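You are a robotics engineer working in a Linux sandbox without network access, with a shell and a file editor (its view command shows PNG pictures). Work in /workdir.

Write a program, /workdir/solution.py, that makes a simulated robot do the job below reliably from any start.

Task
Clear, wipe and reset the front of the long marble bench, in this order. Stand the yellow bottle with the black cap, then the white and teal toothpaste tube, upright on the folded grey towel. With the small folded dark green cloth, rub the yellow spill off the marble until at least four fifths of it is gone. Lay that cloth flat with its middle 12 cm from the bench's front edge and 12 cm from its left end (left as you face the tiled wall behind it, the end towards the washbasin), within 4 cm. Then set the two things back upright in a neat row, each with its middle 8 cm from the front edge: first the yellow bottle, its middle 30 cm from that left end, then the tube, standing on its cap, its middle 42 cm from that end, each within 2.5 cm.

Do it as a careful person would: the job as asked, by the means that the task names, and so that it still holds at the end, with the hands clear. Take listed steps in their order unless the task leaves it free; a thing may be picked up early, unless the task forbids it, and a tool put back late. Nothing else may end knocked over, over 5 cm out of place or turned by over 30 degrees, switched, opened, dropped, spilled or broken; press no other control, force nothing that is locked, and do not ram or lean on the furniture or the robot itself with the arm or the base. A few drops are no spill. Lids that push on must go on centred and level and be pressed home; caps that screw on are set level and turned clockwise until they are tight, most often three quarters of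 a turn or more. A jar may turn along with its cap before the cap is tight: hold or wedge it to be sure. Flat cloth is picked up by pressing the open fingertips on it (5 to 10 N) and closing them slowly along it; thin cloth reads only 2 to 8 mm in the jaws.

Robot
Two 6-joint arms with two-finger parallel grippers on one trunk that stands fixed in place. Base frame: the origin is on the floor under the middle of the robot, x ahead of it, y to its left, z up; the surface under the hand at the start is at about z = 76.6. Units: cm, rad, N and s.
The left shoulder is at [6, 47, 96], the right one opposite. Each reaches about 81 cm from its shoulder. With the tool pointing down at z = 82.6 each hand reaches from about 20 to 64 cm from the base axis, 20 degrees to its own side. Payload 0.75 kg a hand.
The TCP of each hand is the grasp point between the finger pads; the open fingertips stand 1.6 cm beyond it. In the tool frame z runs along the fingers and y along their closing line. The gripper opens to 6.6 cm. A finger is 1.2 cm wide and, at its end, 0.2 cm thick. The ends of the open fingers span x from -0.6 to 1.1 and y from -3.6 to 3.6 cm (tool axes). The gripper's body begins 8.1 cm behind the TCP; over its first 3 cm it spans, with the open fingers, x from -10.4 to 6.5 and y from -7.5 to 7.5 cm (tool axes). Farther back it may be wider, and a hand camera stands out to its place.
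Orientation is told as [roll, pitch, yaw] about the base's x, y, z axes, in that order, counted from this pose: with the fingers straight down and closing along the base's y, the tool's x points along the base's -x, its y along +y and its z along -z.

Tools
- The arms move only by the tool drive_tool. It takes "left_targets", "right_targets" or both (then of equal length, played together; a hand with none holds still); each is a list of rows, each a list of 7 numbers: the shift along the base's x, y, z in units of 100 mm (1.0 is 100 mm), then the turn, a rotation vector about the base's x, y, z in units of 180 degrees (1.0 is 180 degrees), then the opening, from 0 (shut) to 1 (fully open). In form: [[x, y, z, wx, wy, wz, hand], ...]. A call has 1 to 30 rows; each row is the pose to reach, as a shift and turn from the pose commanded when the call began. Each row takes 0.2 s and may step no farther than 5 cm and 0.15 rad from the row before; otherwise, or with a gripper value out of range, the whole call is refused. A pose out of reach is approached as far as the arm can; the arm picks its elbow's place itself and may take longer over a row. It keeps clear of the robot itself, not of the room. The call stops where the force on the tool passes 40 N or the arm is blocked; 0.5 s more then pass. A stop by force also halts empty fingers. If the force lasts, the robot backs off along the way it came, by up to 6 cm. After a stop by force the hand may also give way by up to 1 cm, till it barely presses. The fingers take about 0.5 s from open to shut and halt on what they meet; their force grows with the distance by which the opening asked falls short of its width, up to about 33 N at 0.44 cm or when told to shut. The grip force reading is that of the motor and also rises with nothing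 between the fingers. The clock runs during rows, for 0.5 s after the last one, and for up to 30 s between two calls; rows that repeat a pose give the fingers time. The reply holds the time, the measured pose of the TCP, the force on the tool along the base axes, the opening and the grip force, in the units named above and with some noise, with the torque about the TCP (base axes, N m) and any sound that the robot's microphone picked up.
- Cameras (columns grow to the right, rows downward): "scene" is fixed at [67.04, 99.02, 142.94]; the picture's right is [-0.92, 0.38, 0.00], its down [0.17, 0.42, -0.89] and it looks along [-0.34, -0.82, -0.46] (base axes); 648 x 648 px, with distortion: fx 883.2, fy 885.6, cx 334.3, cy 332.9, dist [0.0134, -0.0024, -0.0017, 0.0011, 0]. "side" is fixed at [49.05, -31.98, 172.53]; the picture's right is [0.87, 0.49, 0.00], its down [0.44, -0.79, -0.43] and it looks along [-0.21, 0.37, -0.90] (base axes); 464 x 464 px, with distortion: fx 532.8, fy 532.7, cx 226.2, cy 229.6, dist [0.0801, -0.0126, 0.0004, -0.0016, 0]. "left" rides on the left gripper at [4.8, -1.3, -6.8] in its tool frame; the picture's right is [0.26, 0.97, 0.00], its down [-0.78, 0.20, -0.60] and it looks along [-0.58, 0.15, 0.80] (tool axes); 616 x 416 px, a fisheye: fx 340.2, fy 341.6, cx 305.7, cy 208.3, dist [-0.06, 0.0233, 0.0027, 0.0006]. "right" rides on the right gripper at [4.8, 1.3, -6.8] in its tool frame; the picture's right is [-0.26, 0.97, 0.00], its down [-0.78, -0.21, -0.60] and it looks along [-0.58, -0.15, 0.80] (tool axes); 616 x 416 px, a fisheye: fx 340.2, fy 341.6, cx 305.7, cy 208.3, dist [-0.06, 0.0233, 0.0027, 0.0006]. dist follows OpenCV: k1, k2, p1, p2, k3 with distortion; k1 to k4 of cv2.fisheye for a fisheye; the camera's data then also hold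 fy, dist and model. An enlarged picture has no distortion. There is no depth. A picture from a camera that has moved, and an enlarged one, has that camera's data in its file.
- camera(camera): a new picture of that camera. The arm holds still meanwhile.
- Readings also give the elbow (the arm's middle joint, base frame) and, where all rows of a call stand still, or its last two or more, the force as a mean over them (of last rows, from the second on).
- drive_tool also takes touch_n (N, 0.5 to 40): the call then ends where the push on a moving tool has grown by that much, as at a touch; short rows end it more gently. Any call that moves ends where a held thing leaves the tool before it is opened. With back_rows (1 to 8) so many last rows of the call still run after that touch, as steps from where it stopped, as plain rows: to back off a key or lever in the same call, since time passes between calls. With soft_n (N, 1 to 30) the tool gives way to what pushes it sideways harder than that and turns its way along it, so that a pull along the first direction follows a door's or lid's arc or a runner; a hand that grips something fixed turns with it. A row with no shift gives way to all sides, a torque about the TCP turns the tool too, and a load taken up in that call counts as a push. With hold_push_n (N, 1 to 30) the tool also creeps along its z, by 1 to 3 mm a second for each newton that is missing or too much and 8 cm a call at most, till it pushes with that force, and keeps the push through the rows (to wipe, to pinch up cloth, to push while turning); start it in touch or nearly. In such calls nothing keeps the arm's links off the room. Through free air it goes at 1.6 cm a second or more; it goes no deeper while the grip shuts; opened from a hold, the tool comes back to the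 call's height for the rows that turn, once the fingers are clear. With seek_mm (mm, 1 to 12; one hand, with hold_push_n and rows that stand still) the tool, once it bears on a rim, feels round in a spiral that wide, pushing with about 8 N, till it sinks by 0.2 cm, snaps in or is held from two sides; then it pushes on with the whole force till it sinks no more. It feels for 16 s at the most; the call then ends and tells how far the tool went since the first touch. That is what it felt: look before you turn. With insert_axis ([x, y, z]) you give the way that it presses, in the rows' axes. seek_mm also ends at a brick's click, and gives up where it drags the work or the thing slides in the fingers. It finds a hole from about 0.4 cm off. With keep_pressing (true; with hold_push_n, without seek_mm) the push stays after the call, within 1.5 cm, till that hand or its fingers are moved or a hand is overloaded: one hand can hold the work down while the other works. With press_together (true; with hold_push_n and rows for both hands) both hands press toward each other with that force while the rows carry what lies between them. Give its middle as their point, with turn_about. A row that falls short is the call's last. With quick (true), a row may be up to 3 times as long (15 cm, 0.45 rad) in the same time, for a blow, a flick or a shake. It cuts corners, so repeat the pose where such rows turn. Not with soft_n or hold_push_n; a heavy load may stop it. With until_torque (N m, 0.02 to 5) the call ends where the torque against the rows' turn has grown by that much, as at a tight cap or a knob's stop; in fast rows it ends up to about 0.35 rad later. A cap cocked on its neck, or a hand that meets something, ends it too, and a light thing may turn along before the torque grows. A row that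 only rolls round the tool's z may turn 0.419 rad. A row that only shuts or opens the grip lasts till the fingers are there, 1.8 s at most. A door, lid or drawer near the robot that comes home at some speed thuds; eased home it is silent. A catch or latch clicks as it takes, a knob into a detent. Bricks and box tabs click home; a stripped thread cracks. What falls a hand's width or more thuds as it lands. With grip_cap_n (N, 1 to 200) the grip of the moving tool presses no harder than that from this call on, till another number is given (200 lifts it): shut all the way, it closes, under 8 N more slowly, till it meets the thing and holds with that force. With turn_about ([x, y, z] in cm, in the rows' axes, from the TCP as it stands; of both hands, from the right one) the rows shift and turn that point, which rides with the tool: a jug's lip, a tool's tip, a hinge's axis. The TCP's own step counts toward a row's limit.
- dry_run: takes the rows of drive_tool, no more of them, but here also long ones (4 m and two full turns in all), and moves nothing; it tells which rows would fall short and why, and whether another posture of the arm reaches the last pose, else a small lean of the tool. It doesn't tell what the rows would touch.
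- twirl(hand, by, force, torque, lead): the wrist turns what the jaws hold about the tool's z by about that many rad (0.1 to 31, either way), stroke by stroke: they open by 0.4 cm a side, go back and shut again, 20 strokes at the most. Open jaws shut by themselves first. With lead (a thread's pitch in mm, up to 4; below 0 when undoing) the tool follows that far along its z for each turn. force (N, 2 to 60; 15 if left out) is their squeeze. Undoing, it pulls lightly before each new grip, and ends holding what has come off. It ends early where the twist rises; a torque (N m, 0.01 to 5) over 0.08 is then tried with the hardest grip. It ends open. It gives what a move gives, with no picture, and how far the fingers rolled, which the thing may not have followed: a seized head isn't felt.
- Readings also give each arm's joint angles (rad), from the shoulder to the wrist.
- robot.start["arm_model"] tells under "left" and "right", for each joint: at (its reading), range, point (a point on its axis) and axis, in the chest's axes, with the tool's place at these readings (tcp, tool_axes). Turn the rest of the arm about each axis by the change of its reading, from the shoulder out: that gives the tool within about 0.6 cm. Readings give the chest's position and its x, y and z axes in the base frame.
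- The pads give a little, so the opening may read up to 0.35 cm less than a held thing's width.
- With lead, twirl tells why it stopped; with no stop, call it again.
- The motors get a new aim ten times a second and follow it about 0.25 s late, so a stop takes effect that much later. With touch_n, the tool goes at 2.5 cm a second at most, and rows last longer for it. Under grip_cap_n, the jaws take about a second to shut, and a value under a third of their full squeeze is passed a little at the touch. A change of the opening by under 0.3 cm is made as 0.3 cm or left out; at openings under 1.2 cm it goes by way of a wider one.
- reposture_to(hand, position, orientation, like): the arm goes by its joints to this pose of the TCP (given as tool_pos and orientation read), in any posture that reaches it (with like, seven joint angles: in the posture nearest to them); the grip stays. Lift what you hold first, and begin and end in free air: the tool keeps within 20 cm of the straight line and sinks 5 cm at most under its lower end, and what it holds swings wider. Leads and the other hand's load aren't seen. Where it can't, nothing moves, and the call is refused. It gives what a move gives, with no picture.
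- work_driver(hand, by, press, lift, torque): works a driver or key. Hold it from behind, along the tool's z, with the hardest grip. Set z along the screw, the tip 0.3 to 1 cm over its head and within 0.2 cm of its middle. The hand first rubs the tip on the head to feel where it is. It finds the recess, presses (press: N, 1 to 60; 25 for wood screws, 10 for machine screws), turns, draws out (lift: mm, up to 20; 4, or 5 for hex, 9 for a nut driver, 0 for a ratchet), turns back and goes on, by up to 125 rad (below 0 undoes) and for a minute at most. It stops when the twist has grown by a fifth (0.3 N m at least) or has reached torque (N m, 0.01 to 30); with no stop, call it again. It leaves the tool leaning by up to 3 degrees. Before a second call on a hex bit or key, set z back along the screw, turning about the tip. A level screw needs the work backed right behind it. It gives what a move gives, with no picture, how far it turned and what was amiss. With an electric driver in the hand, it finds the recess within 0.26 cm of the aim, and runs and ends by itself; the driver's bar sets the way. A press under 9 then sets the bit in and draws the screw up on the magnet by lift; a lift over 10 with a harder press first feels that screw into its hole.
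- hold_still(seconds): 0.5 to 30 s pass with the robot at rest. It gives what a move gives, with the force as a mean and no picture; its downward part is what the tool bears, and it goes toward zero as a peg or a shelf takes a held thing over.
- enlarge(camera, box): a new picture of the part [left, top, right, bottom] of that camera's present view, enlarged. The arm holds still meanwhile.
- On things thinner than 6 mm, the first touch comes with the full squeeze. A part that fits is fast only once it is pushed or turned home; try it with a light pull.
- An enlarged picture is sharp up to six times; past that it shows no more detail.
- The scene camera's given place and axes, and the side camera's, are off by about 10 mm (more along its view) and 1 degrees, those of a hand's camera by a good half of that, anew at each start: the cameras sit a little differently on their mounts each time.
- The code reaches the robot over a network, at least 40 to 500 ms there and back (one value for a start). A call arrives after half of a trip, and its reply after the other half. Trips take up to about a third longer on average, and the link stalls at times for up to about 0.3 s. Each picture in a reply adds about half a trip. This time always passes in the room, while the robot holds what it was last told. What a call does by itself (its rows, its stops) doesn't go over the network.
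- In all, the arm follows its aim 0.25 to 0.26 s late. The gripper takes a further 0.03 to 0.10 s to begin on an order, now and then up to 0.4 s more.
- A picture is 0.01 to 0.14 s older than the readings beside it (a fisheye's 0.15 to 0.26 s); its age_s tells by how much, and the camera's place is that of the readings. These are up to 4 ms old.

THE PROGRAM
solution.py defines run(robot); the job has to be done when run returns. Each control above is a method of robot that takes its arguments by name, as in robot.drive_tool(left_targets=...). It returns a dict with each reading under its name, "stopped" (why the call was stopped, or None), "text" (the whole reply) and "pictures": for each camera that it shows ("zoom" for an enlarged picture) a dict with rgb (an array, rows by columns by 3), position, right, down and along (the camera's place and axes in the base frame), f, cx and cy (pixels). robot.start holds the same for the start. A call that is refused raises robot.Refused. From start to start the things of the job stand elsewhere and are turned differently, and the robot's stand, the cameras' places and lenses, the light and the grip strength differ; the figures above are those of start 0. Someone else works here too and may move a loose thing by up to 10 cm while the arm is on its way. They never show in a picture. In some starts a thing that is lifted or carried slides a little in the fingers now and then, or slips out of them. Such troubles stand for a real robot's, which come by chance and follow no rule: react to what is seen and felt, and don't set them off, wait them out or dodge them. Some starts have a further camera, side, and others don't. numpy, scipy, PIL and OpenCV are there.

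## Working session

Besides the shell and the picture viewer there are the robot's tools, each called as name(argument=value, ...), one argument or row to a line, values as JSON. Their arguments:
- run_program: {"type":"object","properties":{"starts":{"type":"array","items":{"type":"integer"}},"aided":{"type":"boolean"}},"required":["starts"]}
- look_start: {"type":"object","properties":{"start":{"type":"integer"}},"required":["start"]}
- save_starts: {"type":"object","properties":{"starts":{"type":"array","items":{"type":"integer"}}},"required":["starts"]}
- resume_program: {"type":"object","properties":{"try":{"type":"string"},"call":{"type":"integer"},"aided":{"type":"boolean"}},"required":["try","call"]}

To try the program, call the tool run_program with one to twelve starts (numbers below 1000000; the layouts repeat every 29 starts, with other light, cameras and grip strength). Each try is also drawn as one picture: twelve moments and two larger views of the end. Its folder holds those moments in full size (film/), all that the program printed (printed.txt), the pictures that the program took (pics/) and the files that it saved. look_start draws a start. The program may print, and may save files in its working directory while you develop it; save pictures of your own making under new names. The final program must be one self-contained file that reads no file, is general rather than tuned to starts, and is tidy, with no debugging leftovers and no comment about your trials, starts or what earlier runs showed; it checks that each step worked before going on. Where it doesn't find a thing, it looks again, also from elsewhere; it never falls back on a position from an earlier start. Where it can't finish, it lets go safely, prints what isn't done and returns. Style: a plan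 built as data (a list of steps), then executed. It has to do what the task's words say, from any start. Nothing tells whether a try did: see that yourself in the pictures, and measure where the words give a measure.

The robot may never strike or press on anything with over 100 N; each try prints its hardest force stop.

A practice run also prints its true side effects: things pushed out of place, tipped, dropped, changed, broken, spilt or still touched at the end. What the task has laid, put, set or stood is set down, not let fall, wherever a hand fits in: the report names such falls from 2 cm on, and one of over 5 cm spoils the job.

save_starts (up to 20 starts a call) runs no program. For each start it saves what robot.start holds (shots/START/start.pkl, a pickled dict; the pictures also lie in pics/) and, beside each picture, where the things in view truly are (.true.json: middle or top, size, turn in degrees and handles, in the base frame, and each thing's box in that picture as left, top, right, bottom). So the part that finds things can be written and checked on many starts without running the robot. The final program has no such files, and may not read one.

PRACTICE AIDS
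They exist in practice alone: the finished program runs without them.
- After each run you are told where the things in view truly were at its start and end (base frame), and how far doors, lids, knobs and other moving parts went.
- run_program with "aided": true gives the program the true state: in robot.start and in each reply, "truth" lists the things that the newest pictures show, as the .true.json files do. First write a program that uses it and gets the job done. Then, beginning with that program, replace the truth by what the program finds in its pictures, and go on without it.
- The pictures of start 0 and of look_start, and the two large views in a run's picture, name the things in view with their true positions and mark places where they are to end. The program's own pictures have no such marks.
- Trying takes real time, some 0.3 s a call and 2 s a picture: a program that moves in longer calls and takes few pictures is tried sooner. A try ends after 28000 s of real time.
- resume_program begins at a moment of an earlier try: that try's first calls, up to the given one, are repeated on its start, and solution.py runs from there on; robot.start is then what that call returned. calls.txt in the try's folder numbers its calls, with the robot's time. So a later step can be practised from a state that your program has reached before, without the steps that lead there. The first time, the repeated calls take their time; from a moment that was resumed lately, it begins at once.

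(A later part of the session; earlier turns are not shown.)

```bash
cd /workdir && cat src/c_plan.py src/d_rig.py
```

```text
# ---------------------------------------------------------------- planning

SAFE = 103.5        # an empty hand at this height passes over everything
LIFT = 3.0          # carried things stay this little above what lies below
PARK = {"left": np.array([26, 38, 110, -0.4, 0.0]), "right": np.array([26, -38, 110, 0.4, 0.0])}
LEANS = np.radians([15, 20, 25, 30, 35, 40])
SWINGS = np.radians(np.arange(-90, 91, 7.5))        # headings, from straight out of the shoulder
HAND_SHAPE = np.array(
    [(x * (1 + 1.5 * s), y * (3.6 + 3.9 * s), 1.6 - 9.7 * s)
     for s in np.linspace(0, 1, 5) for x in (-0.6, 1.1) for y in (-1, 1)]
    + [(x, y, -8.1) for x in np.linspace(-10.4, 6.5, 6) for y in np.linspace(-7.5, 7.5, 5)]
    + [(7.0, y, -6.0) for y in (-2.5, 2.5)]
    + [(5 * np.cos(a), 5 * np.sin(a), z) for a in np.arange(6) * np.pi / 3 for z in (-13, -18)])


def outline(thing, where):
    """Points along a tall thing, or round a flat one."""
    if isinstance(thing, Tall):
        return filled_in([where.foot, where.point(0, 0, thing.height)], 5.0)
    return filled_in([where.point(x * thing.core[0], y * thing.core[1], thing.height / 2)
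                      for x, y in ((1, 1), (1, -1), (-1, -1), (-1, 1), (1, 1))], 2.5)


def side_gap(thing, where, points):
    """Distance of points from a thing's outline, below 0 within it."""
    out = np.abs(where.local(points)[..., :2]) - thing.core
    return np.linalg.norm(out.clip(0), axis=-1) + out.max(-1).clip(max=0) - thing.radius


def gap(scene, points):
    """Distance of points from the nearest thing of a scene."""
    nearest = np.full(points.shape[:-1], np.inf)
    for thing, where in scene.items():
        side = side_gap(thing, where, points)
        end = np.abs(where.local(points)[..., 2] - thing.height / 2) - thing.height / 2
        nearest = np.minimum(nearest, np.hypot(side.clip(0), end.clip(0)) + np.maximum(side, end).clip(max=0))
    return nearest


def carried(poses, local):
    """Where points that ride with the tool are at each pose."""
    return poses[..., None, :3] + local @ np.swapaxes(tool_axes(poses), -1, -2)


def hand_gap(scene, poses):
    return gap(scene, carried(poses, HAND_SHAPE)).min(-1)


def inset(corner, points):
    """How far points lie within the bench's front edge and left end."""
    local = corner.local(points)
    return np.minimum(local[..., 0], -local[..., 1])


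def in_front(corner, points, margin):
    """Whether points lie on the front part of the bench, so far from its edges."""
    return (inset(corner, points) > margin) & (corner.local(points)[..., 0] < 42)


def grip_point(where, height=GRIP):
    """Where a tall thing is gripped; on one that lies and tapers, so high that the fingertips stay clear."""
    point = where.point(0, 0, height)
    return at_height(point, max(np.clip(where.foot[2], point[2], point[2] + 1.1), TOP + 1.8))


def stand_off(arm, grips):
    """Where a hand waits, high up, before it goes to a grip along its fingers."""
    eased = hand_pose(grips[..., :3], grips[..., 3], grips[..., 4].clip(-0.75, 0.75))
    return arm.within_reach(drawn_back(eased, np.clip((SAFE - eased[..., 2]) / np.cos(eased[..., 4]), 15.0, 21.0)))


def rate(arm, grips, scene):
    """The merits of grips by reach and room. A grip is usable if its merit is above 0."""
    waiting = stand_off(arm, grips)
    reach = np.min([arm.slack(poses) for poses in (grips, shifted(grips, LIFT * UP), waiting)], 0)
    merit, usable = np.zeros_like(reach), reach > 0
    way = [drawn_back(grips[usable], back) for back in (0, 4, 8)]
    room = np.min([hand_gap(scene, poses) for poses in (*way, (way[-1] + waiting[usable]) / 2)], 0)
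    room = np.minimum(room, carried(way[0], HAND_SHAPE[4:])[..., 2].min(-1) - TOP - 0.7)
    merit[usable] = np.minimum(reach[usable].clip(max=2.5) + 0.5, room.clip(max=3.5) - 0.5)
    return merit


def rate_grips(arm, foot, scene, yaw=None):
    """Grips on a thing that stands at a place, by lean and heading, and their merits.

    With a yaw, the jaws should meet the thing's flat sides.
    """
    grips = hand_pose(foot + GRIP * UP, arm.heading_to(foot) + SWINGS, LEANS[:, None])
    ease = np.exp(-0.15 * SWINGS ** 2 - 2 * (LEANS[:, None] - 0.42) ** 2)
    if yaw is not None:
        askew = np.abs(wrap(grips[..., 3] - yaw, np.pi))
        ease = ease * np.maximum(np.exp(-(askew / 0.85) ** 4 - 0.3 * askew), 0.4 * (askew > 1.45))
    return grips, rate(arm, grips, scene) * ease


def pair_grips(picks, puts):
    """The best pick and put with the same lean, which keeps the thing upright, and their merit."""
    merits = np.minimum(picks[1].max(-1), puts[1].max(-1)) + 0.05 * (picks[1].max(-1) + puts[1].max(-1))
    lean = merits.argmax()
    merit = min(picks[1][lean].max(), puts[1][lean].max())
    return (*(grips[lean, rates[lean].argmax()] for grips, rates in (picks, puts)), merit)


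def detours(start, end):
    """The straight way between two places, and ways by one point beside it."""
    side = along(np.arctan2(end[1] - start[1], end[0] - start[0]) + np.pi / 2)
    yield filled_in([start, end], 1.5)
    for share in (0.0, 0.15, 0.3, 0.5, 0.7, 0.85, 1.0):
        for aside in (-16, -12, -9, -6, -3, 3, 6, 9, 12, 16):
            yield filled_in([start, start + share * (end - start) + aside * side, end], 1.5)


def floor_below(scene, places, margin):
    """Height of the highest thing within a margin of each place."""
    floor = np.full(len(places), TOP)
    for thing, where in scene.items():
        top = max(where.foot[2], where.point(0, 0, thing.height)[2]) + thing.radius * np.sin(where.tilt)
        near = gap({thing: where}, at_height(places, where.point(0, 0, thing.height / 2)[2])) < margin
        floor[near] = np.maximum(floor[near], top)
    return floor


def plan_carry(arm, thing, pick, put, scene, corner):
    """A low way for a held thing, round what is tall if possible, and its merit."""
    best, best_merit = None, -np.inf
    tall = {other: where for other, where in scene.items() if isinstance(other, Tall) and not where.lies}
    low = {other: where for other, where in scene.items() if other not in tall}
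    for places in detours(pick[:3], put[:3]):
        travelled = np.r_[0, np.cumsum(apart(places[1:], places[:-1]))] + 1e-3
        for below, cost in ((low, 0.0), (scene, 2.5)):
            floor = floor_below(below, places, thing.radius + 3.0)
            floor[[0, -1]] = np.maximum(floor[[0, -1]], np.array([pick[2], put[2]]) - GRIP)
            feet = at_height(places, (floor - 1.5 * np.abs(travelled - travelled[:, None])).max(1) + LIFT)
            load = feet[:, None] + np.outer(np.linspace(0, thing.height, 5), UP)
            room = min(gap(tall, load).min() - thing.radius - thing.core[0], 3.5)
            edge = inset(corner, feet).min() - 1.0
            cost += 0.04 * travelled[-1]
            if room < 0.5 or min(room, edge) - cost <= best_merit:
                continue
            for early, late in ((0.0, 1.0), (0.5, 1.0), (0.0, 0.5)):
                heading = np.interp(travelled / travelled[-1], (early, late), (pick[3], put[3]))
                path = hand_pose(feet + GRIP * UP, heading, put[4])
                least = min(room, hand_gap(scene, path).min())
                if arm.slack(path).min() > -0.5 and least > 0.5 and min(least, edge) - cost > best_merit:
                    best, best_merit = path, min(least, edge) - cost
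    return best, best_merit


def lying_grips(arm, where, height, scene):
    """Usable grips on a lying thing, so far from its foot, with the change of lean that stands it up."""
    point, footward = grip_point(where, height), np.arctan2(-where.axes[1, 2], -where.axes[0, 2])
    pressed = {other: Sighting(seen.foot - 2.5 * isinstance(other, Flat) * UP, seen.axes)
               for other, seen in scene.items()}        # the fingertips may touch what is soft
    for sense, slant in itertools.product((1, -1), np.radians([30, 15, 0, -15, -30, -42])):
        heading = arm.heading_to(point) + wrap(footward + (sense < 0) * np.pi - arm.heading_to(point))
        pick = hand_pose(point, heading, sense * slant)
        merit = rate(arm, pick[None], pressed)[0]
        if merit > 0:
            yield pick, merit, -sense * where.tilt


def plan_lift(arm, thing, load, pick, put, scene):
    """A hand's path up, across and down, with points of a held thing; None if it lacks room or reach."""
    hang = max(end[2] - carried(end, load)[:, 2].min() for end in (pick, put)) + thing.radius / 2
    floor = floor_below(scene, filled_in([pick[:3], put[:3]]), 8.0).max()
    level = max(floor + hang, pick[2]) + LIFT
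    over = filled_in([arm.within_reach(shifted(end, (level - end[2]) * UP)) for end in (pick, put)])
    path = np.vstack([pick, over, put])
    room = min(hand_gap(scene, over).min(), gap(scene, carried(path[2:], load)).min() - thing.radius)
    whole = [PARK[arm.hand], stand_off(arm, pick), *path, stand_off(arm, put), PARK[arm.hand]]
    if room > 0.5 and arm.slack(over).min() > -0.5 and arm.solve_path(filled_in(whole, 4.0), arm.home):
        return path
    return None


def plan_raising(arm, thing, where, spots, scene, corner, stands):
    """Merits and paths of ways that take up a lying thing and set it down at one of some spots.

    It is to stand there, or else to lie where the arm can work on it with ease.
    """
    headings = arm.heading_to(spots)[:, None] + np.radians(np.arange(-135, 136, 15))
    for height in (GRIP,) if stands else (8.0, 4.0):
        for pick, pick_merit, raising in lying_grips(arm, where, height, scene):
            load, lean = (outline(thing, where) - pick[:3]) @ tool_axes(pick), pick[4] + stands * raising
            puts = hand_pose(spots[:, None] + (GRIP if stands else thing.radius) * UP, headings, lean).reshape(-1, 5)
            merits = np.minimum(rate(arm, puts, scene), pick_merit) * (abs(lean) < 1.7)
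            merits *= np.exp(-apart(puts, pick) / 60 - 0.5 * lean ** 2 - 0.05 * (puts[:, 3] - pick[3]) ** 2)
            if not stands:
                ends = carried(puts, load)
                merits *= (ramp(inset(corner, ends).min(-1), 4, 7) * ramp(gap(scene, ends).min(-1), 3, 16)
                           * np.exp(-np.abs(apart(puts, arm.shoulder) - 38) / 10))
            for index in np.argsort(-merits)[:min(300, (merits > 0).sum()):10]:
                path = plan_lift(arm, thing, load, pick, puts[index], scene)
                if path is not None:
                    yield merits[index], path
                    break


def pressing_poses(arm, tips, heading):
    """Hand poses that put the fingertips at these places, leaning as the reach needs it."""
    lean = np.radians(np.clip(2.6 * (apart(tips, arm.shoulder) - 50), 0, 42))
    poses = hand_pose(tips, heading, lean)
    return shifted(poses, -tool_axes(poses) @ FINGERTIPS)


def plan_look(arm, points, keep_off, swing=0.0):
    """A pose above everything, away from some places, that brings these points well into view."""
    middle = points.mean(0)
    distances, swings, leans = (grid.ravel() for grid in np.meshgrid(
        np.arange(4, 64, 4), np.arange(-1.2, 1.3, 0.15), np.arange(-0.1, 0.7, 0.1)))
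    heading = arm.heading_to(middle) + swings
    poses = hand_pose(at_height(middle - distances[:, None] * along(heading), SAFE + 2), heading, leans)
    local = ((points - poses[:, None, :3]) @ tool_axes(poses) - arm.mount[0]) @ arm.mount[1]
    margin = cv2.distanceTransform(np.pad(arm.lens.unhidden[1:-1, 1:-1], 1).astype(np.uint8), cv2.DIST_L2, 3)
    in_view = ramp(arm.lens.sample(margin, local), 0, 40).mean(1)
    usable = (arm.slack(poses) > 0) & (poses[:, 0] > 18) & (apart(poses[:, None], keep_off).min(1) > 26)
    merit = 100 * in_view - np.abs(distances - 16) - 25 * np.abs(swings - swing)
    return poses[usable][merit[usable].argmax()] if usable.any() else PARK[arm.hand]


# ------------------------------------------------------------------ motion

class Rig:
    """The robot, moved in true poses."""

    def __init__(self, robot):
        self.robot, self.reading = robot, robot.start
        self.arms = {hand: Arm(robot.start, hand) for hand in HANDS}
        self.opening, self.loaded = dict.fromkeys(HANDS, 1.0), dict.fromkeys(HANDS, False)

    def joints(self, hand):
        return self.arms[hand].read_joints(self.reading)

    def width(self, hand):
        return self.reading[hand + "_width"]

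    def pose(self, hand):
        arm = self.arms[hand]
        place, axes = arm.true_pose(self.joints(hand))
        heading = arm.heading_to(place) + wrap(np.arctan2(-axes[0, 1], axes[1, 1]) - arm.heading_to(place))
        return hand_pose(place, heading, np.arctan2(-axes[2, 0], -axes[2, 2]))

    def look(self, hand):
        picture = self.robot.camera(camera=hand)["pictures"][hand]
        return View(picture, self.arms[hand], self.joints(hand))

    def drive(self, hand, rows, **options):
        """Returns whether the rows ran to their end; a stop by force does not count as trouble yet."""
        try:
            self.reading = self.robot.drive_tool(**{hand + "_targets": np.array(rows).tolist()}, **options)
        except self.robot.Refused as refusal:
            raise Trouble(f"a move was refused: {refusal}") from None
        stopped = self.reading["stopped"]
        if stopped and "left the tool" in stopped:
            self.loaded[hand] = False
            raise Trouble(f"the load slipped out of the {hand} hand")
        if "would meet" in self.reading["text"]:
            raise Trouble(f"the robot itself is in the way of the {hand} hand")
        if stopped and "force" not in stopped:
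            raise Trouble(f"the {hand} hand was stopped: {stopped}")
        return not stopped

    def follow(self, hand, poses, speed, stretch=29, blind=False):
        """Go through these poses at so many cm a row, taking up the lag after each stretch of rows.

        A blind move makes only the steps between the poses, so a push of the soft arm stays as it is.
        """
        arm = self.arms[hand]
        path = arm.solve_path(filled_in(poses if blind else [self.pose(hand), *poses], speed), self.joints(hand))
        if path is None:
            raise Trouble(f"the {hand} hand cannot reach {poses[-1][:3].round(1)}")
        stops, done, halts = [arm.chain(joints)[:2] for joints in path], 0, 0
        while done < len(stops) - 1:
            ahead = stops[done:done + stretch + 1]
            place, axes = ahead[0] if blind else arm.chain(self.joints(hand))[:2]
            steps = np.array([[*(goal - place) / 10, *turn_between(axes, goal_axes) / np.pi]
                              for goal, goal_axes in ahead + ahead[-1:]])
            steps -= np.outer(1 - ramp(np.arange(len(steps)), 0, min(3, len(steps) - 1)), steps[0])
            if self.drive(hand, np.c_[steps[1:], np.full(len(steps) - 1, self.opening[hand])]):
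                done += stretch
                continue
            halts += 1
            if blind or halts > 2:
                raise Trouble(f"the {hand} hand meets too much force")
            place = arm.chain(self.joints(hand))[0]
            done += np.argmin([np.linalg.norm(goal - place) for goal, _ in ahead[:-1]])

    def settle(self, hand, pose, within=0.25):
        """Take up what the soft joints have left of a move."""
        for _ in range(4):
            miss = self.pose(hand) - pose
            if np.linalg.norm(miss[:3]) < within and np.abs(miss[3:]).max() < 0.02 + within / 50:
                return
            self.follow(hand, [pose], 1.5)

    def travel(self, hand, pose):
        """Take an empty hand to a pose, by way of the safe height."""
        now = self.pose(hand)
        if np.abs(now - pose)[:3].max() < 2.0 and np.abs(now - pose)[3:].max() < 0.1:
            return
        above = [self.arms[hand].within_reach(shifted(end, max(SAFE - end[2], 0) * UP)) for end in (now, pose)]
        self.follow(hand, [*above, pose], 2.6)

    def make_way_for(self, hand):
        self.travel(OTHER[hand], PARK[OTHER[hand]])

    def grip(self, hand, force):
        self.opening[hand] = 0.0
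        any(self.drive(hand, [[0.0] * 7] * 3, grip_cap_n=force) for _ in range(3))
        self.loaded[hand] = self.width(hand) > 0.5

    def release(self, hand):
        self.opening[hand], self.loaded[hand] = 1.0, False
        any(self.drive(hand, [[0.0] * 6 + [1.0]]) for _ in range(3))
        self.withdraw(hand)

    def lower_to_touch(self, hand, height=-np.inf):
        """Step down until the hand sinks no further: at the height expected, or against a clear push."""
        for _ in range(40):
            before = self.pose(hand)[2]
            ran = self.drive(hand, [[0, 0, -0.025 * step, 0, 0, 0, self.opening[hand]] for step in (1, 2, 2)])
            after, push = self.pose(hand)[2], self.reading[hand + "_wrist_force"][2]
            note("   down", round(after - height, 2), round(after - before, 2), self.reading[hand + "_wrist_force"])  #DBG
            if (before - after < 0.12 or not ran) and (after < height + 0.5 or push > 11) or push > 17:
                return

    def withdraw(self, hand):
        """Draw the open hand back along its fingers until it is clear of what it held."""
        now = self.pose(hand)
        self.follow(hand, [drawn_back(now, 7.0)], 1.2)
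        self.follow(hand, [stand_off(self.arms[hand], now)], 2.0)
```

```bash
cd /workdir && cat src/e_job.py
```

```text
# ----------------------------------------------------------------- the job

SURVEY = {      # x, y, z, heading, lean
    "right": [(28, -32, 112, 0.0, -0.17), (30, -30, 102, 0.9, 0.17), (32, -14, 102, 0.9, 0.52),
              (32, -2, 103, 1.2, 0.35), (36, -15, 106, 1.9, 0.0), (30, -12, 108, -0.3, 0.0),
              (42, -25, 103, 1.2, -0.17), (26, -20, 102, 0.3, 0.35), (30, -18, 110, 0.9, -0.17),
              (28, -38, 108, 0.5, 0.0)],
    "left": [(26, 30, 112, 0.0, -0.17), (30, 24, 103, -0.9, 0.17), (32, 14, 102, -0.9, 0.52),
             (32, 2, 103, -1.2, 0.35), (38, 24, 106, -1.9, 0.0), (30, 10, 108, 0.3, 0.0),
             (42, 25, 103, -1.2, -0.17), (26, 20, 102, -0.3, 0.35), (30, 18, 110, -0.9, -0.17),
             (28, 36, 108, -0.5, 0.0)]}
OVERVIEW = {"right": [(26, -28, 112, 0.0, -0.1), (28, -22, 108, 0.7, 0.0), (28, -8, 108, 0.7, 0.0)],
            "left": [(26, 28, 112, 0.0, -0.1), (28, 22, 108, -0.7, 0.0), (28, 8, 108, -0.7, 0.0)]}
PLACES = {CLOTH: (12, 12), BOTTLE: (8, 30), TUBE: (8, 42)}      # from the front edge and the left end
TOLERANCES = {CLOTH: 4.0, BOTTLE: 2.5, TUBE: 2.5}
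STROKES = [(0, -9), (0, 14), (-3, 14), (-3, -9), (1, -9), (1, 14), (-1, -9), (-1, 18)]     # deeper, leftward
ATTEMPTS = 6        # at each step
LEGS = 6            # times that a thing may be taken up in one attempt
SURE = 0.33         # the least score of a sighting that is believed
PRESS = 0.022       # how far the soft arm is sent beyond the cloth's top, for each cm of reach


class Job:
    """The steps of the job, and what is known of the bench."""

    def __init__(self, robot):
        self.rig = Rig(robot)
        self.corner, self.scene = None, {}
        self.sides = itertools.cycle((0.0, 0.6, -0.6))      # from which to watch, changed after any trouble
        self.side = next(self.sides)
        self.stain, self.first_stain = np.zeros(GRID.shape[:2], bool), None

    # Looking

    def tour(self, poses):
        views = []
        for hand in poses:
            self.rig.make_way_for(hand)
            for pose in np.array(poses[hand], float):
                self.rig.travel(hand, pose)
                views.append(self.rig.look(hand))
        return views

    def look_at(self, points):
        """Views of some points by both hands, each from two sides."""
        return self.tour({hand: [plan_look(arm, points, [PARK[OTHER[hand]]], swing) for swing in (-0.45, 0.45)]
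                          for hand, arm in self.rig.arms.items()})

    def glance(self):
        """Views by both hands from where they are."""
        return [self.rig.look(hand) for hand in HANDS]

    def recognise(self, thing, views):
        """Search some views for a thing. Less proof will do if it is found standing where it was."""
        known, least = self.scene.get(thing), SURE
        if isinstance(thing, Flat):
            where = find_flat(thing, views, self.corner)
        else:
            flats = {other: seen for other, seen in self.scene.items() if isinstance(other, Flat)}
            where = find_tall(thing, views, flats, self.corner)
            if known and not where.lies and np.linalg.norm(where.foot - known.foot) < 1.5:
                least = thing.faint
        told(self, thing, where, "found")  #DBG
        if where.score > least:
            self.scene[thing] = where
        return where.score > least

    def locate(self, thing):
        """Find a thing anew: where it was last seen, or else anywhere on the bench."""
        views = []
        if thing in self.scene:
            views = self.look_at(outline(thing, self.scene[thing]))
            if self.recognise(thing, views):
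                return
        if not self.recognise(thing, views + self.tour(OVERVIEW)):
            raise Trouble(f"the {thing.name} is nowhere to be seen")

    def take_stock(self, views):
        """Find all things; look closer at those that are in doubt or lie on their side."""
        for thing in [thing for thing in THINGS if not self.recognise(thing, views) or self.scene[thing].lies]:
            self.locate(thing)

    def confirm(self, thing):
        """Check that a tall thing is where it is thought to be, and that the other has not been moved."""
        views = self.glance()
        for tall in (BOTTLE, TUBE):
            known = self.scene[tall]
            where = find_near(tall, known, views)
            told(self, tall, where, "confirm" if tall is thing else "  other")  #DBG
            if tall is thing and where.score > tall.faint and apart(grip_point(where), grip_point(known)) < 2.0:
                self.scene[tall] = where
            elif tall is thing or (where.score > SURE + 0.1 and apart(where.foot, known.foot) > 2.5):
                raise Trouble(f"the {tall.name} is not where it was")

    def others(self, thing):
        return {other: where for other, where in self.scene.items() if other is not thing}

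    def on_bench(self, depth, from_end):
        return self.corner.point(depth, -from_end, 0)

    def measure_stain(self, views):
        """The spill's area on the front of the bench. What is out of sight counts as it was."""
        depth, side, _ = np.moveaxis(self.corner.local(GRID), -1, 0)
        free = (inset(self.corner, GRID) > 1.0) & (depth < 28) & (side > -58) & (gap(self.scene, GRID) > 1.5)
        stained, unseen = find_yellow(views, free)
        self.stain = stained | (self.stain & unseen)
        note("spill", round(self.stain.sum() * CELL ** 2, 1), GRID[self.stain].mean(0) if self.stain.any() else 0, "unseen", round((self.stain & unseen).sum() * CELL ** 2, 1))  #DBG
        return self.stain.sum() * CELL ** 2

    def survey(self):
        """Calibrate the arms, then find the bench's corner and all things."""
        views = self.glance() + self.tour(SURVEY)
        miss, shared = calibrate(self.rig.arms, views)
        note("calibration", miss, shared)  #DBG
        if miss > 0.008 or shared < 300:
            raise Trouble("the hands' views do not agree")
        for arm in self.rig.arms.values():
            mask_fingers(arm, views)
        corner = find_corner(views)
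        told(self, None, corner, "corner")  #DBG
        if corner.score < SURE:
            raise Trouble("the bench's corner is not seen")
        self.corner = corner
        self.take_stock(views)
        self.measure_stain(views)

    # Moving the tall things

    def free_spots(self, thing, spacing):
        """Places on the marble where a thing can wait, and how roomy they are, up to 1."""
        step = round(spacing / CELL)
        spots = GRID[::step, ::step].reshape(-1, 3)
        room = np.minimum(gap(self.others(thing), spots) - thing.radius, inset(self.corner, spots) - 2.5)
        if self.stain.any():
            room = np.minimum(room, apart(spots[:, None], GRID[self.stain][::7]).min(1) - thing.radius + 2.0)
        usable = (room > 2.5) & (self.corner.local(spots)[:, 0] < 26)
        return spots[usable], room[usable].clip(max=4.0) / 4

    def relays(self, thing, picks, goal):
        """Legs that end at a spot from which the other hand can bring the thing to its goal."""
        others, arms = self.others(thing), self.rig.arms
        finals = {hand: rate_grips(arm, goal, others)[1].max(-1) for hand, arm in arms.items()}
        for spot, room in zip(*self.free_spots(thing, 2.0)):
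            if max(apart(spot, arm.shoulder) for arm in arms.values()) > 72:
                continue
            rated = {hand: rate_grips(arm, spot, others) for hand, arm in arms.items()}
            way = apart(spot, self.scene[thing].foot) + apart(spot, goal)
            for hand in HANDS:
                pick, put, merit = pair_grips(picks[hand], rated[hand])
                onward = np.minimum(rated[OTHER[hand]][1].max(-1), finals[OTHER[hand]]).max()
                yield hand, pick, put, min(merit, onward, 2.0) * room * np.exp(-way / 100)

    def plan_leg(self, thing, goal):
        """The hand, pick, put and path that bring a standing thing to its goal, or nearer to it."""
        where, others = self.scene[thing], self.others(thing)
        yaw = None if thing.is_round else where.yaw
        picks = {hand: rate_grips(arm, where.foot, others, yaw) for hand, arm in self.rig.arms.items()}
        legs = [(hand, *pair_grips(picks[hand], rate_grips(arm, goal, others)))
                for hand, arm in self.rig.arms.items()]
        if max(leg[-1] for leg in legs) < 0.6:
            legs += self.relays(thing, picks, goal)
        legs = [(hand, pick, put, *plan_carry(self.rig.arms[hand], thing, pick, put, others, self.corner), merit)
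                for hand, pick, put, merit in sorted(legs, key=lambda leg: -leg[-1])[:12] if merit > 0]
        legs = [leg for leg in legs if leg[3] is not None]
        if not legs:
            raise Trouble(f"no hand can bring the {thing.name} to its place")
        leg = max(legs, key=lambda leg: leg[4] + 3 * np.log(leg[5]))
        note("leg", thing.name, leg[0], leg[1], leg[2], np.array(leg[4:]))  #DBG
        return leg[:4]

    def post_watcher(self, hand, path):
        """Place the other hand so that its camera sees what this one takes along a path."""
        arm, ends = self.rig.arms[hand], path[[0, -1]]
        way = np.vstack([path, stand_off(arm, ends)])
        points = np.vstack([at_height(ends, (ends[:, 2] + height).clip(TOP)) for height in (-GRIP, -3, 5)])
        watch = plan_look(self.rig.arms[OTHER[hand]], points, np.vstack([way[:, :3], arm.wrist(way)]), self.side)
        if apart(self.rig.pose(hand), watch) < 26:
            self.rig.make_way_for(OTHER[hand])
        self.rig.travel(OTHER[hand], watch)

    def pick_up(self, hand, thing, pick, force):
        """Look again from just above, go in along the fingers and grip. Returns the pose of the grip."""
        self.rig.travel(hand, stand_off(self.rig.arms[hand], pick))
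        self.rig.follow(hand, [drawn_back(pick, 10.0)], 1.5)
        height = self.scene[thing].local(pick[:3])[2]
        self.confirm(thing)
        pick = hand_pose(grip_point(self.scene[thing], height), *pick[3:])
        self.rig.follow(hand, [drawn_back(pick, 7.0), pick], 1.2, stretch=3)
        self.rig.settle(hand, pick)
        self.rig.grip(hand, force)
        self.check_hold(hand, thing)
        return self.rig.pose(hand)

    def check_hold(self, hand, thing):
        held(self, hand, thing)  #DBG
        if not thing.grip_widths[0] < self.rig.width(hand) < thing.grip_widths[1]:
            raise Trouble(f"the {thing.name} is not properly in the fingers")

    def held_yaw(self, hand):
        """The jaws turn a flat thing along them, unless they hold it by its edges."""
        return self.rig.pose(hand)[3] + (self.rig.width(hand) > 3.6) * np.pi / 2

    def see_held(self, hand, thing, views):
        """How far a held thing has slid down in the fingers, and how far its top has swung forward."""
        self.check_hold(hand, thing)
        pose = self.rig.pose(hand)
        where = find_held(thing, pose, self.held_yaw(hand), views)
        told(self, thing, where, "in hand")  #DBG
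        if where.score < thing.faint:
            return 0.0, 0.0
        return where.local(pose[:3])[2] - GRIP, np.arcsin(where.axes[:, 2] @ along(pose[3]))

    def set_down(self, hand, thing, put, views):
        """Bring a held thing upright, lower it until it stands, let go and check it."""
        for _ in range(4):
            slid, swung = self.see_held(hand, thing, views)
            if abs(swung) < 0.1:
                break
            put = hand_pose(put[:3], put[3], self.rig.pose(hand)[4] + swung)
            self.rig.settle(hand, shifted(put, (slid + LIFT) * UP), 1.0)
            views = self.glance()
        above = shifted(put, (max(slid, -0.5) + 1.3) * UP)
        self.rig.follow(hand, [above], 1.0)
        self.rig.settle(hand, above, 0.5)
        self.rig.lower_to_touch(hand, put[2] + slid)
        held(self, hand, thing)  #DBG
        pose = self.rig.pose(hand)
        level = TOP + TOWEL.height * (pose[2] - slid - GRIP > TOP + TOWEL.height / 2)
        self.scene[thing] = Sighting(at_height(pose, level), turn(self.held_yaw(hand) * UP))
        self.rig.release(hand)
        self.confirm(thing)

    def carry(self, thing, goal):
        """One leg of a standing thing's way to its goal."""
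        hand, pick, put, path = self.plan_leg(thing, goal)
        self.post_watcher(hand, shifted(path, -LIFT * UP))
        pick = self.pick_up(hand, thing, pick, thing.grip_force)
        path[0, :2] = pick[:2]
        self.rig.follow(hand, [shifted(path[0], 0.8 * UP)], 1.0)
        self.rig.settle(hand, path[0], 1.0)
        views = self.glance()
        slid, _ = self.see_held(hand, thing, views)
        if slid > 1.6:
            print(f"The {thing.name} has slid in the fingers; it is set down for a new grip.")
            self.set_down(hand, thing, pick, views)
            return
        path = shifted(path, max(slid, 0.0) * UP)
        self.rig.follow(hand, path[1:], 1.6, stretch=6)
        views = self.glance()
        if put[2] > TOP + GRIP + 1 and not is_covered(put, TOWEL, [views[HANDS.index(OTHER[hand])]]):
            self.rig.follow(hand, path[::-1], 1.6, stretch=6)
            self.set_down(hand, thing, pick, self.glance())
            raise Trouble("the towel is not where it was")
        self.set_down(hand, thing, put, views)

    def make_room_round(self, fallen):
        """Move the other tall thing away from one that has fallen beside it."""
        other = OTHER_THING[fallen]
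        where, point = self.scene[other], grip_point(self.scene[fallen])
        if where.lies or apart(where.foot, point) > 18:
            raise Trouble(f"no hand can take up the fallen {fallen.name}")
        spots = self.free_spots(other, 3.0)[0]
        self.carry(other, spots[(apart(spots, point).clip(max=24) - 0.5 * apart(spots, where.foot)).argmax()])

    def raise_up(self, thing):
        """Stand a fallen thing up on free marble, or first lay it where this can be done."""
        spots, others = self.free_spots(thing, 3.0)[0], self.others(thing)
        for stands in (True, False):
            ways = [(*way, hand) for hand, arm in self.rig.arms.items()
                    for way in plan_raising(arm, thing, self.scene[thing], spots, others, self.corner, stands)]
            if ways:
                break
        else:
            self.make_room_round(thing)
            return
        _, path, hand = max(ways, key=lambda way: way[0])
        note("raise", hand, stands, path[0], path[-1], len(ways), _)  #DBG
        self.post_watcher(hand, path)
        self.pick_up(hand, thing, path[0], 1.6 * thing.grip_force)
        self.rig.follow(hand, path[1:-1], 1.4, stretch=6)
        if stands:
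            self.set_down(hand, thing, path[-1], self.glance())
        else:
            self.rig.lower_to_touch(hand, path[-1, 2])
            self.rig.release(hand)
            self.locate(thing)

    def bring(self, thing, goal, is_there):
        for _ in range(LEGS):
            if is_there(self.scene[thing]):
                return
            if self.scene[thing].lies:
                self.raise_up(thing)
            else:
                self.carry(thing, goal)
        if not is_there(self.scene[thing]):
            raise Trouble(f"the {thing.name} has not come to its place")

    def stand_on_towel(self, *things):
        """Each takes one half of the towel: the free one, or the one farther from the other thing."""
        towel = self.scene[TOWEL]
        halves = [towel.point(x, 0, TOWEL.height) for x in (-5.5, 5.5)]
        for thing in things:
            other = self.scene[OTHER_THING[thing]]
            self.bring(thing, max(halves, key=lambda spot: apart(spot, other.foot)), lambda where: (
                not where.lies and where.foot[2] > TOP + 1 and side_gap(TOWEL, towel, where.foot) < -2.5))

    def stand_in_row(self, *things, share=0.62):
        """Set things at their places, to within a share of the tolerance."""
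        for thing in things:
            goal, within = self.on_bench(*PLACES[thing]), share * TOLERANCES[thing]
            self.bring(thing, goal, lambda where: not where.lies and np.linalg.norm(where.foot - goal) < within)

    # Working with the cloth

    def cloth_room(self, middles):
        """How far the cloth keeps from other things and the edges with its middle at these places."""
        cloth = self.scene[CLOTH]
        points = middles[..., None, :] + outline(CLOTH, cloth) - cloth.foot
        return np.minimum(gap(self.others(CLOTH), points), inset(self.corner, points) + 1.0).min(-1)

    def slide_cloth(self, stops):
        """Press the open fingertips on the cloth and slide it so that its middle passes these stops."""
        cloth, others = self.scene[CLOTH], self.others(CLOTH)
        first = max(detours(cloth.foot, stops[0]),
                    key=lambda way: self.cloth_room(way).clip(max=2.0).sum() - 2.1 * len(way))
        middles = np.vstack([first, filled_in(stops)[1:]])
        options = []
        for hand, arm in self.rig.arms.items():
            toward = along(arm.heading_to(cloth.foot))
            for off_middle in (0.0, 2.0, 4.0):
                for swing in np.arange(-0.9, 1.0, 0.3):
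                    tips = middles + CLOTH.height * UP - off_middle * toward
                    poses = pressing_poses(arm, tips, arm.heading_to(cloth.foot) + swing)
                    way = np.vstack([drawn_back(poses[0], 10.0), poses, drawn_back(poses[-1], 10.0)])
                    tall = {thing: where for thing, where in others.items() if isinstance(thing, Tall)}
                    merit = min(arm.slack(way).min().clip(max=1.0) * 3, hand_gap(tall, way).min() - 1.0, 3.0)
                    options.append((merit * np.exp(-0.2 * off_middle - 0.2 * swing ** 2), hand, poses))
        merit, hand, poses = max(options, key=lambda option: option[0])
        note("slide", hand, round(merit, 2), poses[0], np.array(stops)[:, :2].round(1).tolist())  #DBG
        if merit <= 0:
            raise Trouble("no hand can slide the cloth there")
        above = shifted(poses[0], 0.8 * UP)
        self.rig.make_way_for(hand)
        self.rig.travel(hand, stand_off(self.rig.arms[hand], above))
        self.rig.follow(hand, [drawn_back(above, 7.0)], 1.5)
        seen = find_flat(CLOTH, [self.rig.look(hand)], self.corner)
        told(self, CLOTH, seen, "confirm")  #DBG
        if seen.score < SURE or apart(seen.foot, cloth.foot) > 2.5:
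            raise Trouble("the cloth is not where it was")
        self.rig.follow(hand, [above], 1.5)
        self.rig.settle(hand, above, 0.4)
        pressed = shifted(poses, -PRESS * apart(poses[0], self.rig.arms[hand].shoulder) * UP)
        self.rig.follow(hand, [self.rig.pose(hand), pressed[0]], 0.6, blind=True)
        note("pressed", self.rig.pose(hand) - poses[0], self.rig.reading[hand + "_wrist_force"])  #DBG
        self.rig.follow(hand, pressed, 1.6, blind=True)
        note("slid", self.rig.pose(hand) - poses[-1], self.rig.reading[hand + "_wrist_force"])  #DBG
        self.rig.follow(hand, [pressed[-1], shifted(poses[-1], 5.0 * UP)], 1.2, blind=True)
        self.rig.withdraw(hand)
        self.scene[CLOTH] = Sighting(middles[-1], cloth.axes)

    def inspect_stain(self, places):
        """Look at the cloth and at these places on the marble. Returns the spill's area."""
        views = self.look_at(np.vstack([outline(CLOTH, self.scene[CLOTH]), places]))
        if not self.recognise(CLOTH, views):
            self.locate(CLOTH)
        return self.measure_stain(views)

    def strokes(self):
        """To and fro along the bench, well past the spill, since the cloth's edge pushes some ahead."""
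        depth, side, _ = self.corner.local(GRID[self.stain].mean(0))
        stops = []
        for deeper, leftward in STROKES:
            way = filled_in([self.corner.point(max(depth, 12), side, 0),
                             self.corner.point(max(depth + deeper, 9), min(side + leftward, -12), 0)], 0.5)
            stops.append(way[max(np.cumprod(self.cloth_room(way) > 2.0).sum() - 1, 0)])
        return stops

    def wipe(self):
        self.stand_on_towel(BOTTLE, TUBE)
        left = self.inspect_stain(GRID[self.stain][::60])
        if self.first_stain is None:
            if left < 10:
                raise Trouble("the spill is not seen")
            self.first_stain = left
        for _ in range(3):
            if left > 0.08 * self.first_stain:
                stops = self.strokes()
                self.slide_cloth(stops)
                left = self.inspect_stain(filled_in(stops, 8.0))
        if left > 0.15 * self.first_stain:
            raise Trouble("too much of the spill is left")

    def lay_cloth(self, share=0.55):
        goal, within = self.on_bench(*PLACES[CLOTH]), share * TOLERANCES[CLOTH]
        for _ in range(3):
            if apart(self.scene[CLOTH].foot, goal) > within:
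                self.slide_cloth([goal])
                self.locate(CLOTH)
        if apart(self.scene[CLOTH].foot, goal) > within:
            raise Trouble("the cloth is not at its place")

    # Between the steps

    def let_go(self):
        """Set down what a hand still holds, and open both."""
        for hand in HANDS:
            if self.rig.loaded[hand]:
                self.rig.lower_to_touch(hand)
            if self.rig.opening[hand] < 1.0:
                self.rig.release(hand)

    def look_over(self):
        self.let_go()
        self.side = next(self.sides)
        if self.corner is not None:
            self.take_stock(self.tour(OVERVIEW))

    def check_all(self):
        self.look_over()
        self.lay_cloth(share=0.85)
        self.stand_in_row(BOTTLE, TUBE, share=0.85)

    def park(self):
        self.let_go()
        for hand in HANDS:
            self.rig.travel(hand, PARK[hand])


PLAN = [        # a step names all that has to hold after it, and does what of that is missing
    ("survey the bench", Job.survey, ()),
    ("stand the bottle on the towel", Job.stand_on_towel, (BOTTLE,)),
    ("stand the tube on the towel", Job.stand_on_towel, (BOTTLE, TUBE)),
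    ("rub the spill off", Job.wipe, ()),
    ("lay the cloth at the left end", Job.lay_cloth, ()),
    ("set the bottle back", Job.stand_in_row, (BOTTLE,)),
    ("set the tube back", Job.stand_in_row, (BOTTLE, TUBE)),
    ("check the result", Job.check_all, ()),
    ("take the hands away", Job.park, ()),
]


def carry_out(job, name, action, arguments, attempts):
    """Do one step; after any trouble, look the bench over and try again."""
    for attempt in range(attempts):
        try:
            if attempt:
                job.look_over()
            action(job, *arguments)
            return True
        except Trouble as trouble:
            print(f"Trying to {name}: {trouble}.")
    return False


def run(robot):
    job = Job(robot)
    for index, step in enumerate(PLAN):
        note("=====", step[0])  #DBG
        if not carry_out(job, *step, ATTEMPTS):
            carry_out(job, *PLAN[-1], 1)
            print("Not done:", "; ".join(name for name, _, _ in PLAN[index:-1] or [step]) + ".")
            return
    print("The job is done.")
```

```bash
cd /workdir && cat src/z_dbg.py src/zz_topple.py dev/ed.py dev/sum.sh; ls runs | tail -30
```

```text
import pickle, builtins, traceback, time
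np.set_printoptions(precision=2, suppress=True, linewidth=190)
NAMES = {'bottle': 'hand wash bottle', 'tube': 'toothpaste tube', 'towel': 'folded hand towel', 'cloth': 'folded cleaning cloth'}
_out = open('out.txt', 'w')
class Log:
    def __init__(s, robot):
        s._r = robot; s.log = [('start', {}, robot.start)]; s.start = robot.start; s.Refused = robot.Refused; s.T = {}; s.t = 0; s.upd(robot.start)
    def upd(s, o):
        s.t = o.get('t', s.t)
        for t in o.get('truth', []):
            old = s.T.get(t['name']); s.T[t['name']] = (len(s.log) - 1, t)
            if old and 'centre' in t and 'cap' not in t['name'] and 'left_tool_pos' in o:
                d = np.linalg.norm(np.array(t['centre']) - old[1]['centre']); near = min(np.linalg.norm(np.array(t['centre']) - o[h + '_tool_pos']) for h in HANDS)
                if d > 1.5 and near > 7: note('   MOVED', t['name'], old[0], old[1]['centre'], '->', t['centre'], 'tilt', t.get('tilt'), 'hands', o['left_tool_pos'], o['right_tool_pos'])
    def __getattr__(s, name):
        f = getattr(s._r, name)
        def g(**k):
            out = f(**k); s.log.append((name, k, out)); s.upd(out)
            odd = [l for l in out.get('text', '').split('\n') if l and not l.startswith(('t:', 'left_', 'right_', 'chest', 'stops so far', 'left joints', 'right joints')) and name == 'drive_tool']
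            if odd: note('   TEXT', odd)
            return out
        return g
def note(*a): builtins.print(f'[{len(LOG.log)-1} {LOG.t:.0f}s]', *a, file=_out); _out.flush()
def print(*a): note('PRINT', *a); builtins.print(*a)
def told(job, thing, where, tag):
    i, t = LOG.T.get(NAMES[thing.name] if thing else 'front of the bench', (0, None)); s = ''
    if t and thing:
        mid = where.point(0, 0, t['size'][2] / 2); s = f"| truth@{i} err {mid - t['centre']} yaw {t['yaw']} tilt {t['tilt']}"
    elif t: s = f"| err {where.foot[:2] - np.array(t['top'][:2]) - [-13, 67]}"
    note(tag, thing.name if thing else '', where.foot, f'yaw {np.degrees(where.yaw):.0f} tilt {np.degrees(where.tilt):.0f} s {where.score:.2f}', s)
def held(job, hand, thing):
    i, t = LOG.T.get(NAMES[thing.name], (0, None)); p = job.rig.pose(hand); s = ''
    if t:
        d = np.array(t['centre']) - p[:3]; s = f"| truth@{i} fwd/side/up {np.array([d @ along(p[3]), d @ along(p[3] + np.pi / 2), d[2]])} tilt {t['tilt']} foot {t['foot_top_z'][0]}"
    note('held', thing.name, hand, p, 'w', job.rig.width(hand), s)
_run, _Job = run, Job.__init__
def _init(self, robot):
    global JOB
    JOB = self; _Job(self, robot)
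Job.__init__ = _init
def run(robot):
    global LOG
    LOG = Log(robot); t0 = time.time()
    try: _run(LOG)
    except Exception: note(traceback.format_exc()); raise
    finally:
        import resource; note('real', time.time() - t0, 'cpu', time.process_time(), 'MB', resource.getrusage(0).ru_maxrss // 1024)
        pickle.dump(LOG.log, open('log.pkl', 'wb')); pickle.dump({'errors': {h: a.errors for h, a in JOB.rig.arms.items()}}, open('extra.pkl', 'wb'))

_rng = None
_done = set()
_carry = Job.carry
def _toppling(self, thing, goal):
    global _rng
    if _rng is None: _rng = np.random.default_rng(int(abs(LOG.start['left_tool_pos'][0]) * 100) + SEED)
    if thing in _done: return _carry(self, thing, goal)
    _done.add(thing)
    hand, pick, put, path = self.plan_leg(thing, goal)
    self.post_watcher(hand, shifted(path, -LIFT * UP))
    pick = self.pick_up(hand, thing, pick, thing.grip_force)
    path[0, :2] = pick[:2]
    n = max(2, int(len(path) * _rng.uniform(0.1, 1.0)))
    self.rig.follow(hand, path[:n], 1.6, stretch=6)
    p = self.rig.pose(hand); p[2] -= 1.5
    d = _rng.choice([-0.4, 0.4])
    for dd in (d, -d):
        q = hand_pose(p[:3], p[3], p[4] + dd)
        if self.rig.arms[hand].slack(q) > 0: break
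    self.rig.follow(hand, [q], 1.5)
    note('TOPPLE', thing.name, q, dd)
    self.rig.release(hand)
    raise Trouble('toppled for the test')
Job.carry = _toppling
SEED = 0
PLAN = PLAN[:3] + PLAN[-1:]
def sub(f,a,b):
    f='/workdir/src/'+f
    s=open(f).read(); assert s.count(a)==1,(f,a,s.count(a)); open(f,'w').write(s.replace(a,b))
def block(f,start,end,new):
    f='/workdir/src/'+f
    s=open(f).read(); assert s.count(start)==1,(start,s.count(start)); i=s.index(start); j=s.index(end,i+1) if end else len(s); open(f,'w').write(s[:i]+new+s[j:])
#!/bin/bash
# summary of runs
for r in "$@"; do echo "== $r $(tail -n1 $r/out.txt | cut -c1-90)"; grep -E "PRINT|MOVED|TEXT|Traceback|Error|raise" $r/out.txt | grep -v "job is done" | cut -c1-220
grep -E "\] held" $r/out.txt | grep truth | sed -E 's/.*held ([a-z])[a-z]+ .*up \[ *([-0-9.]+) +([-0-9.]+) +([-0-9.]+) *\] tilt ([0-9]+).*/\4 \5/' | awk '{if($1<m)m=$1; if($2>t)t=$2} END{printf "  hang %.1f tilt %d", m, t}'
grep -E "\] down|   down" $r/out.txt | sed -E 's/.*, ([-0-9.]+)\]/\1/' | awk '{if($1>m)m=$1} END{printf " push %.0f", m}'
grep -E "\] confirm (bottle|tube)" $r/out.txt | sed -E 's/.* s ([0-9.]+).*/\1/' | sort -n | head -2 | tr '\n' ' ' | sed 's/^/ conf /'
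grep "\] spill" $r/out.txt | awk '{printf " sp %s",$4}'; grep "calibration" $r/out.txt | awk '{printf " cal %.4f %s",$4,$5}'; echo; done
012_start0
012_start3
012_start4
012_start5
012_start6
012_start7
012_start8
012_start9
013_start10
013_start11
013_start12
013_start13
013_start14
013_start4
013_start8
013_start9
014_start15
014_start16
014_start17
014_start18
014_start19
014_start20
015_start15
015_start16
015_start17
015_start20
015_start21
015_start23
015_start24
015_start25
```

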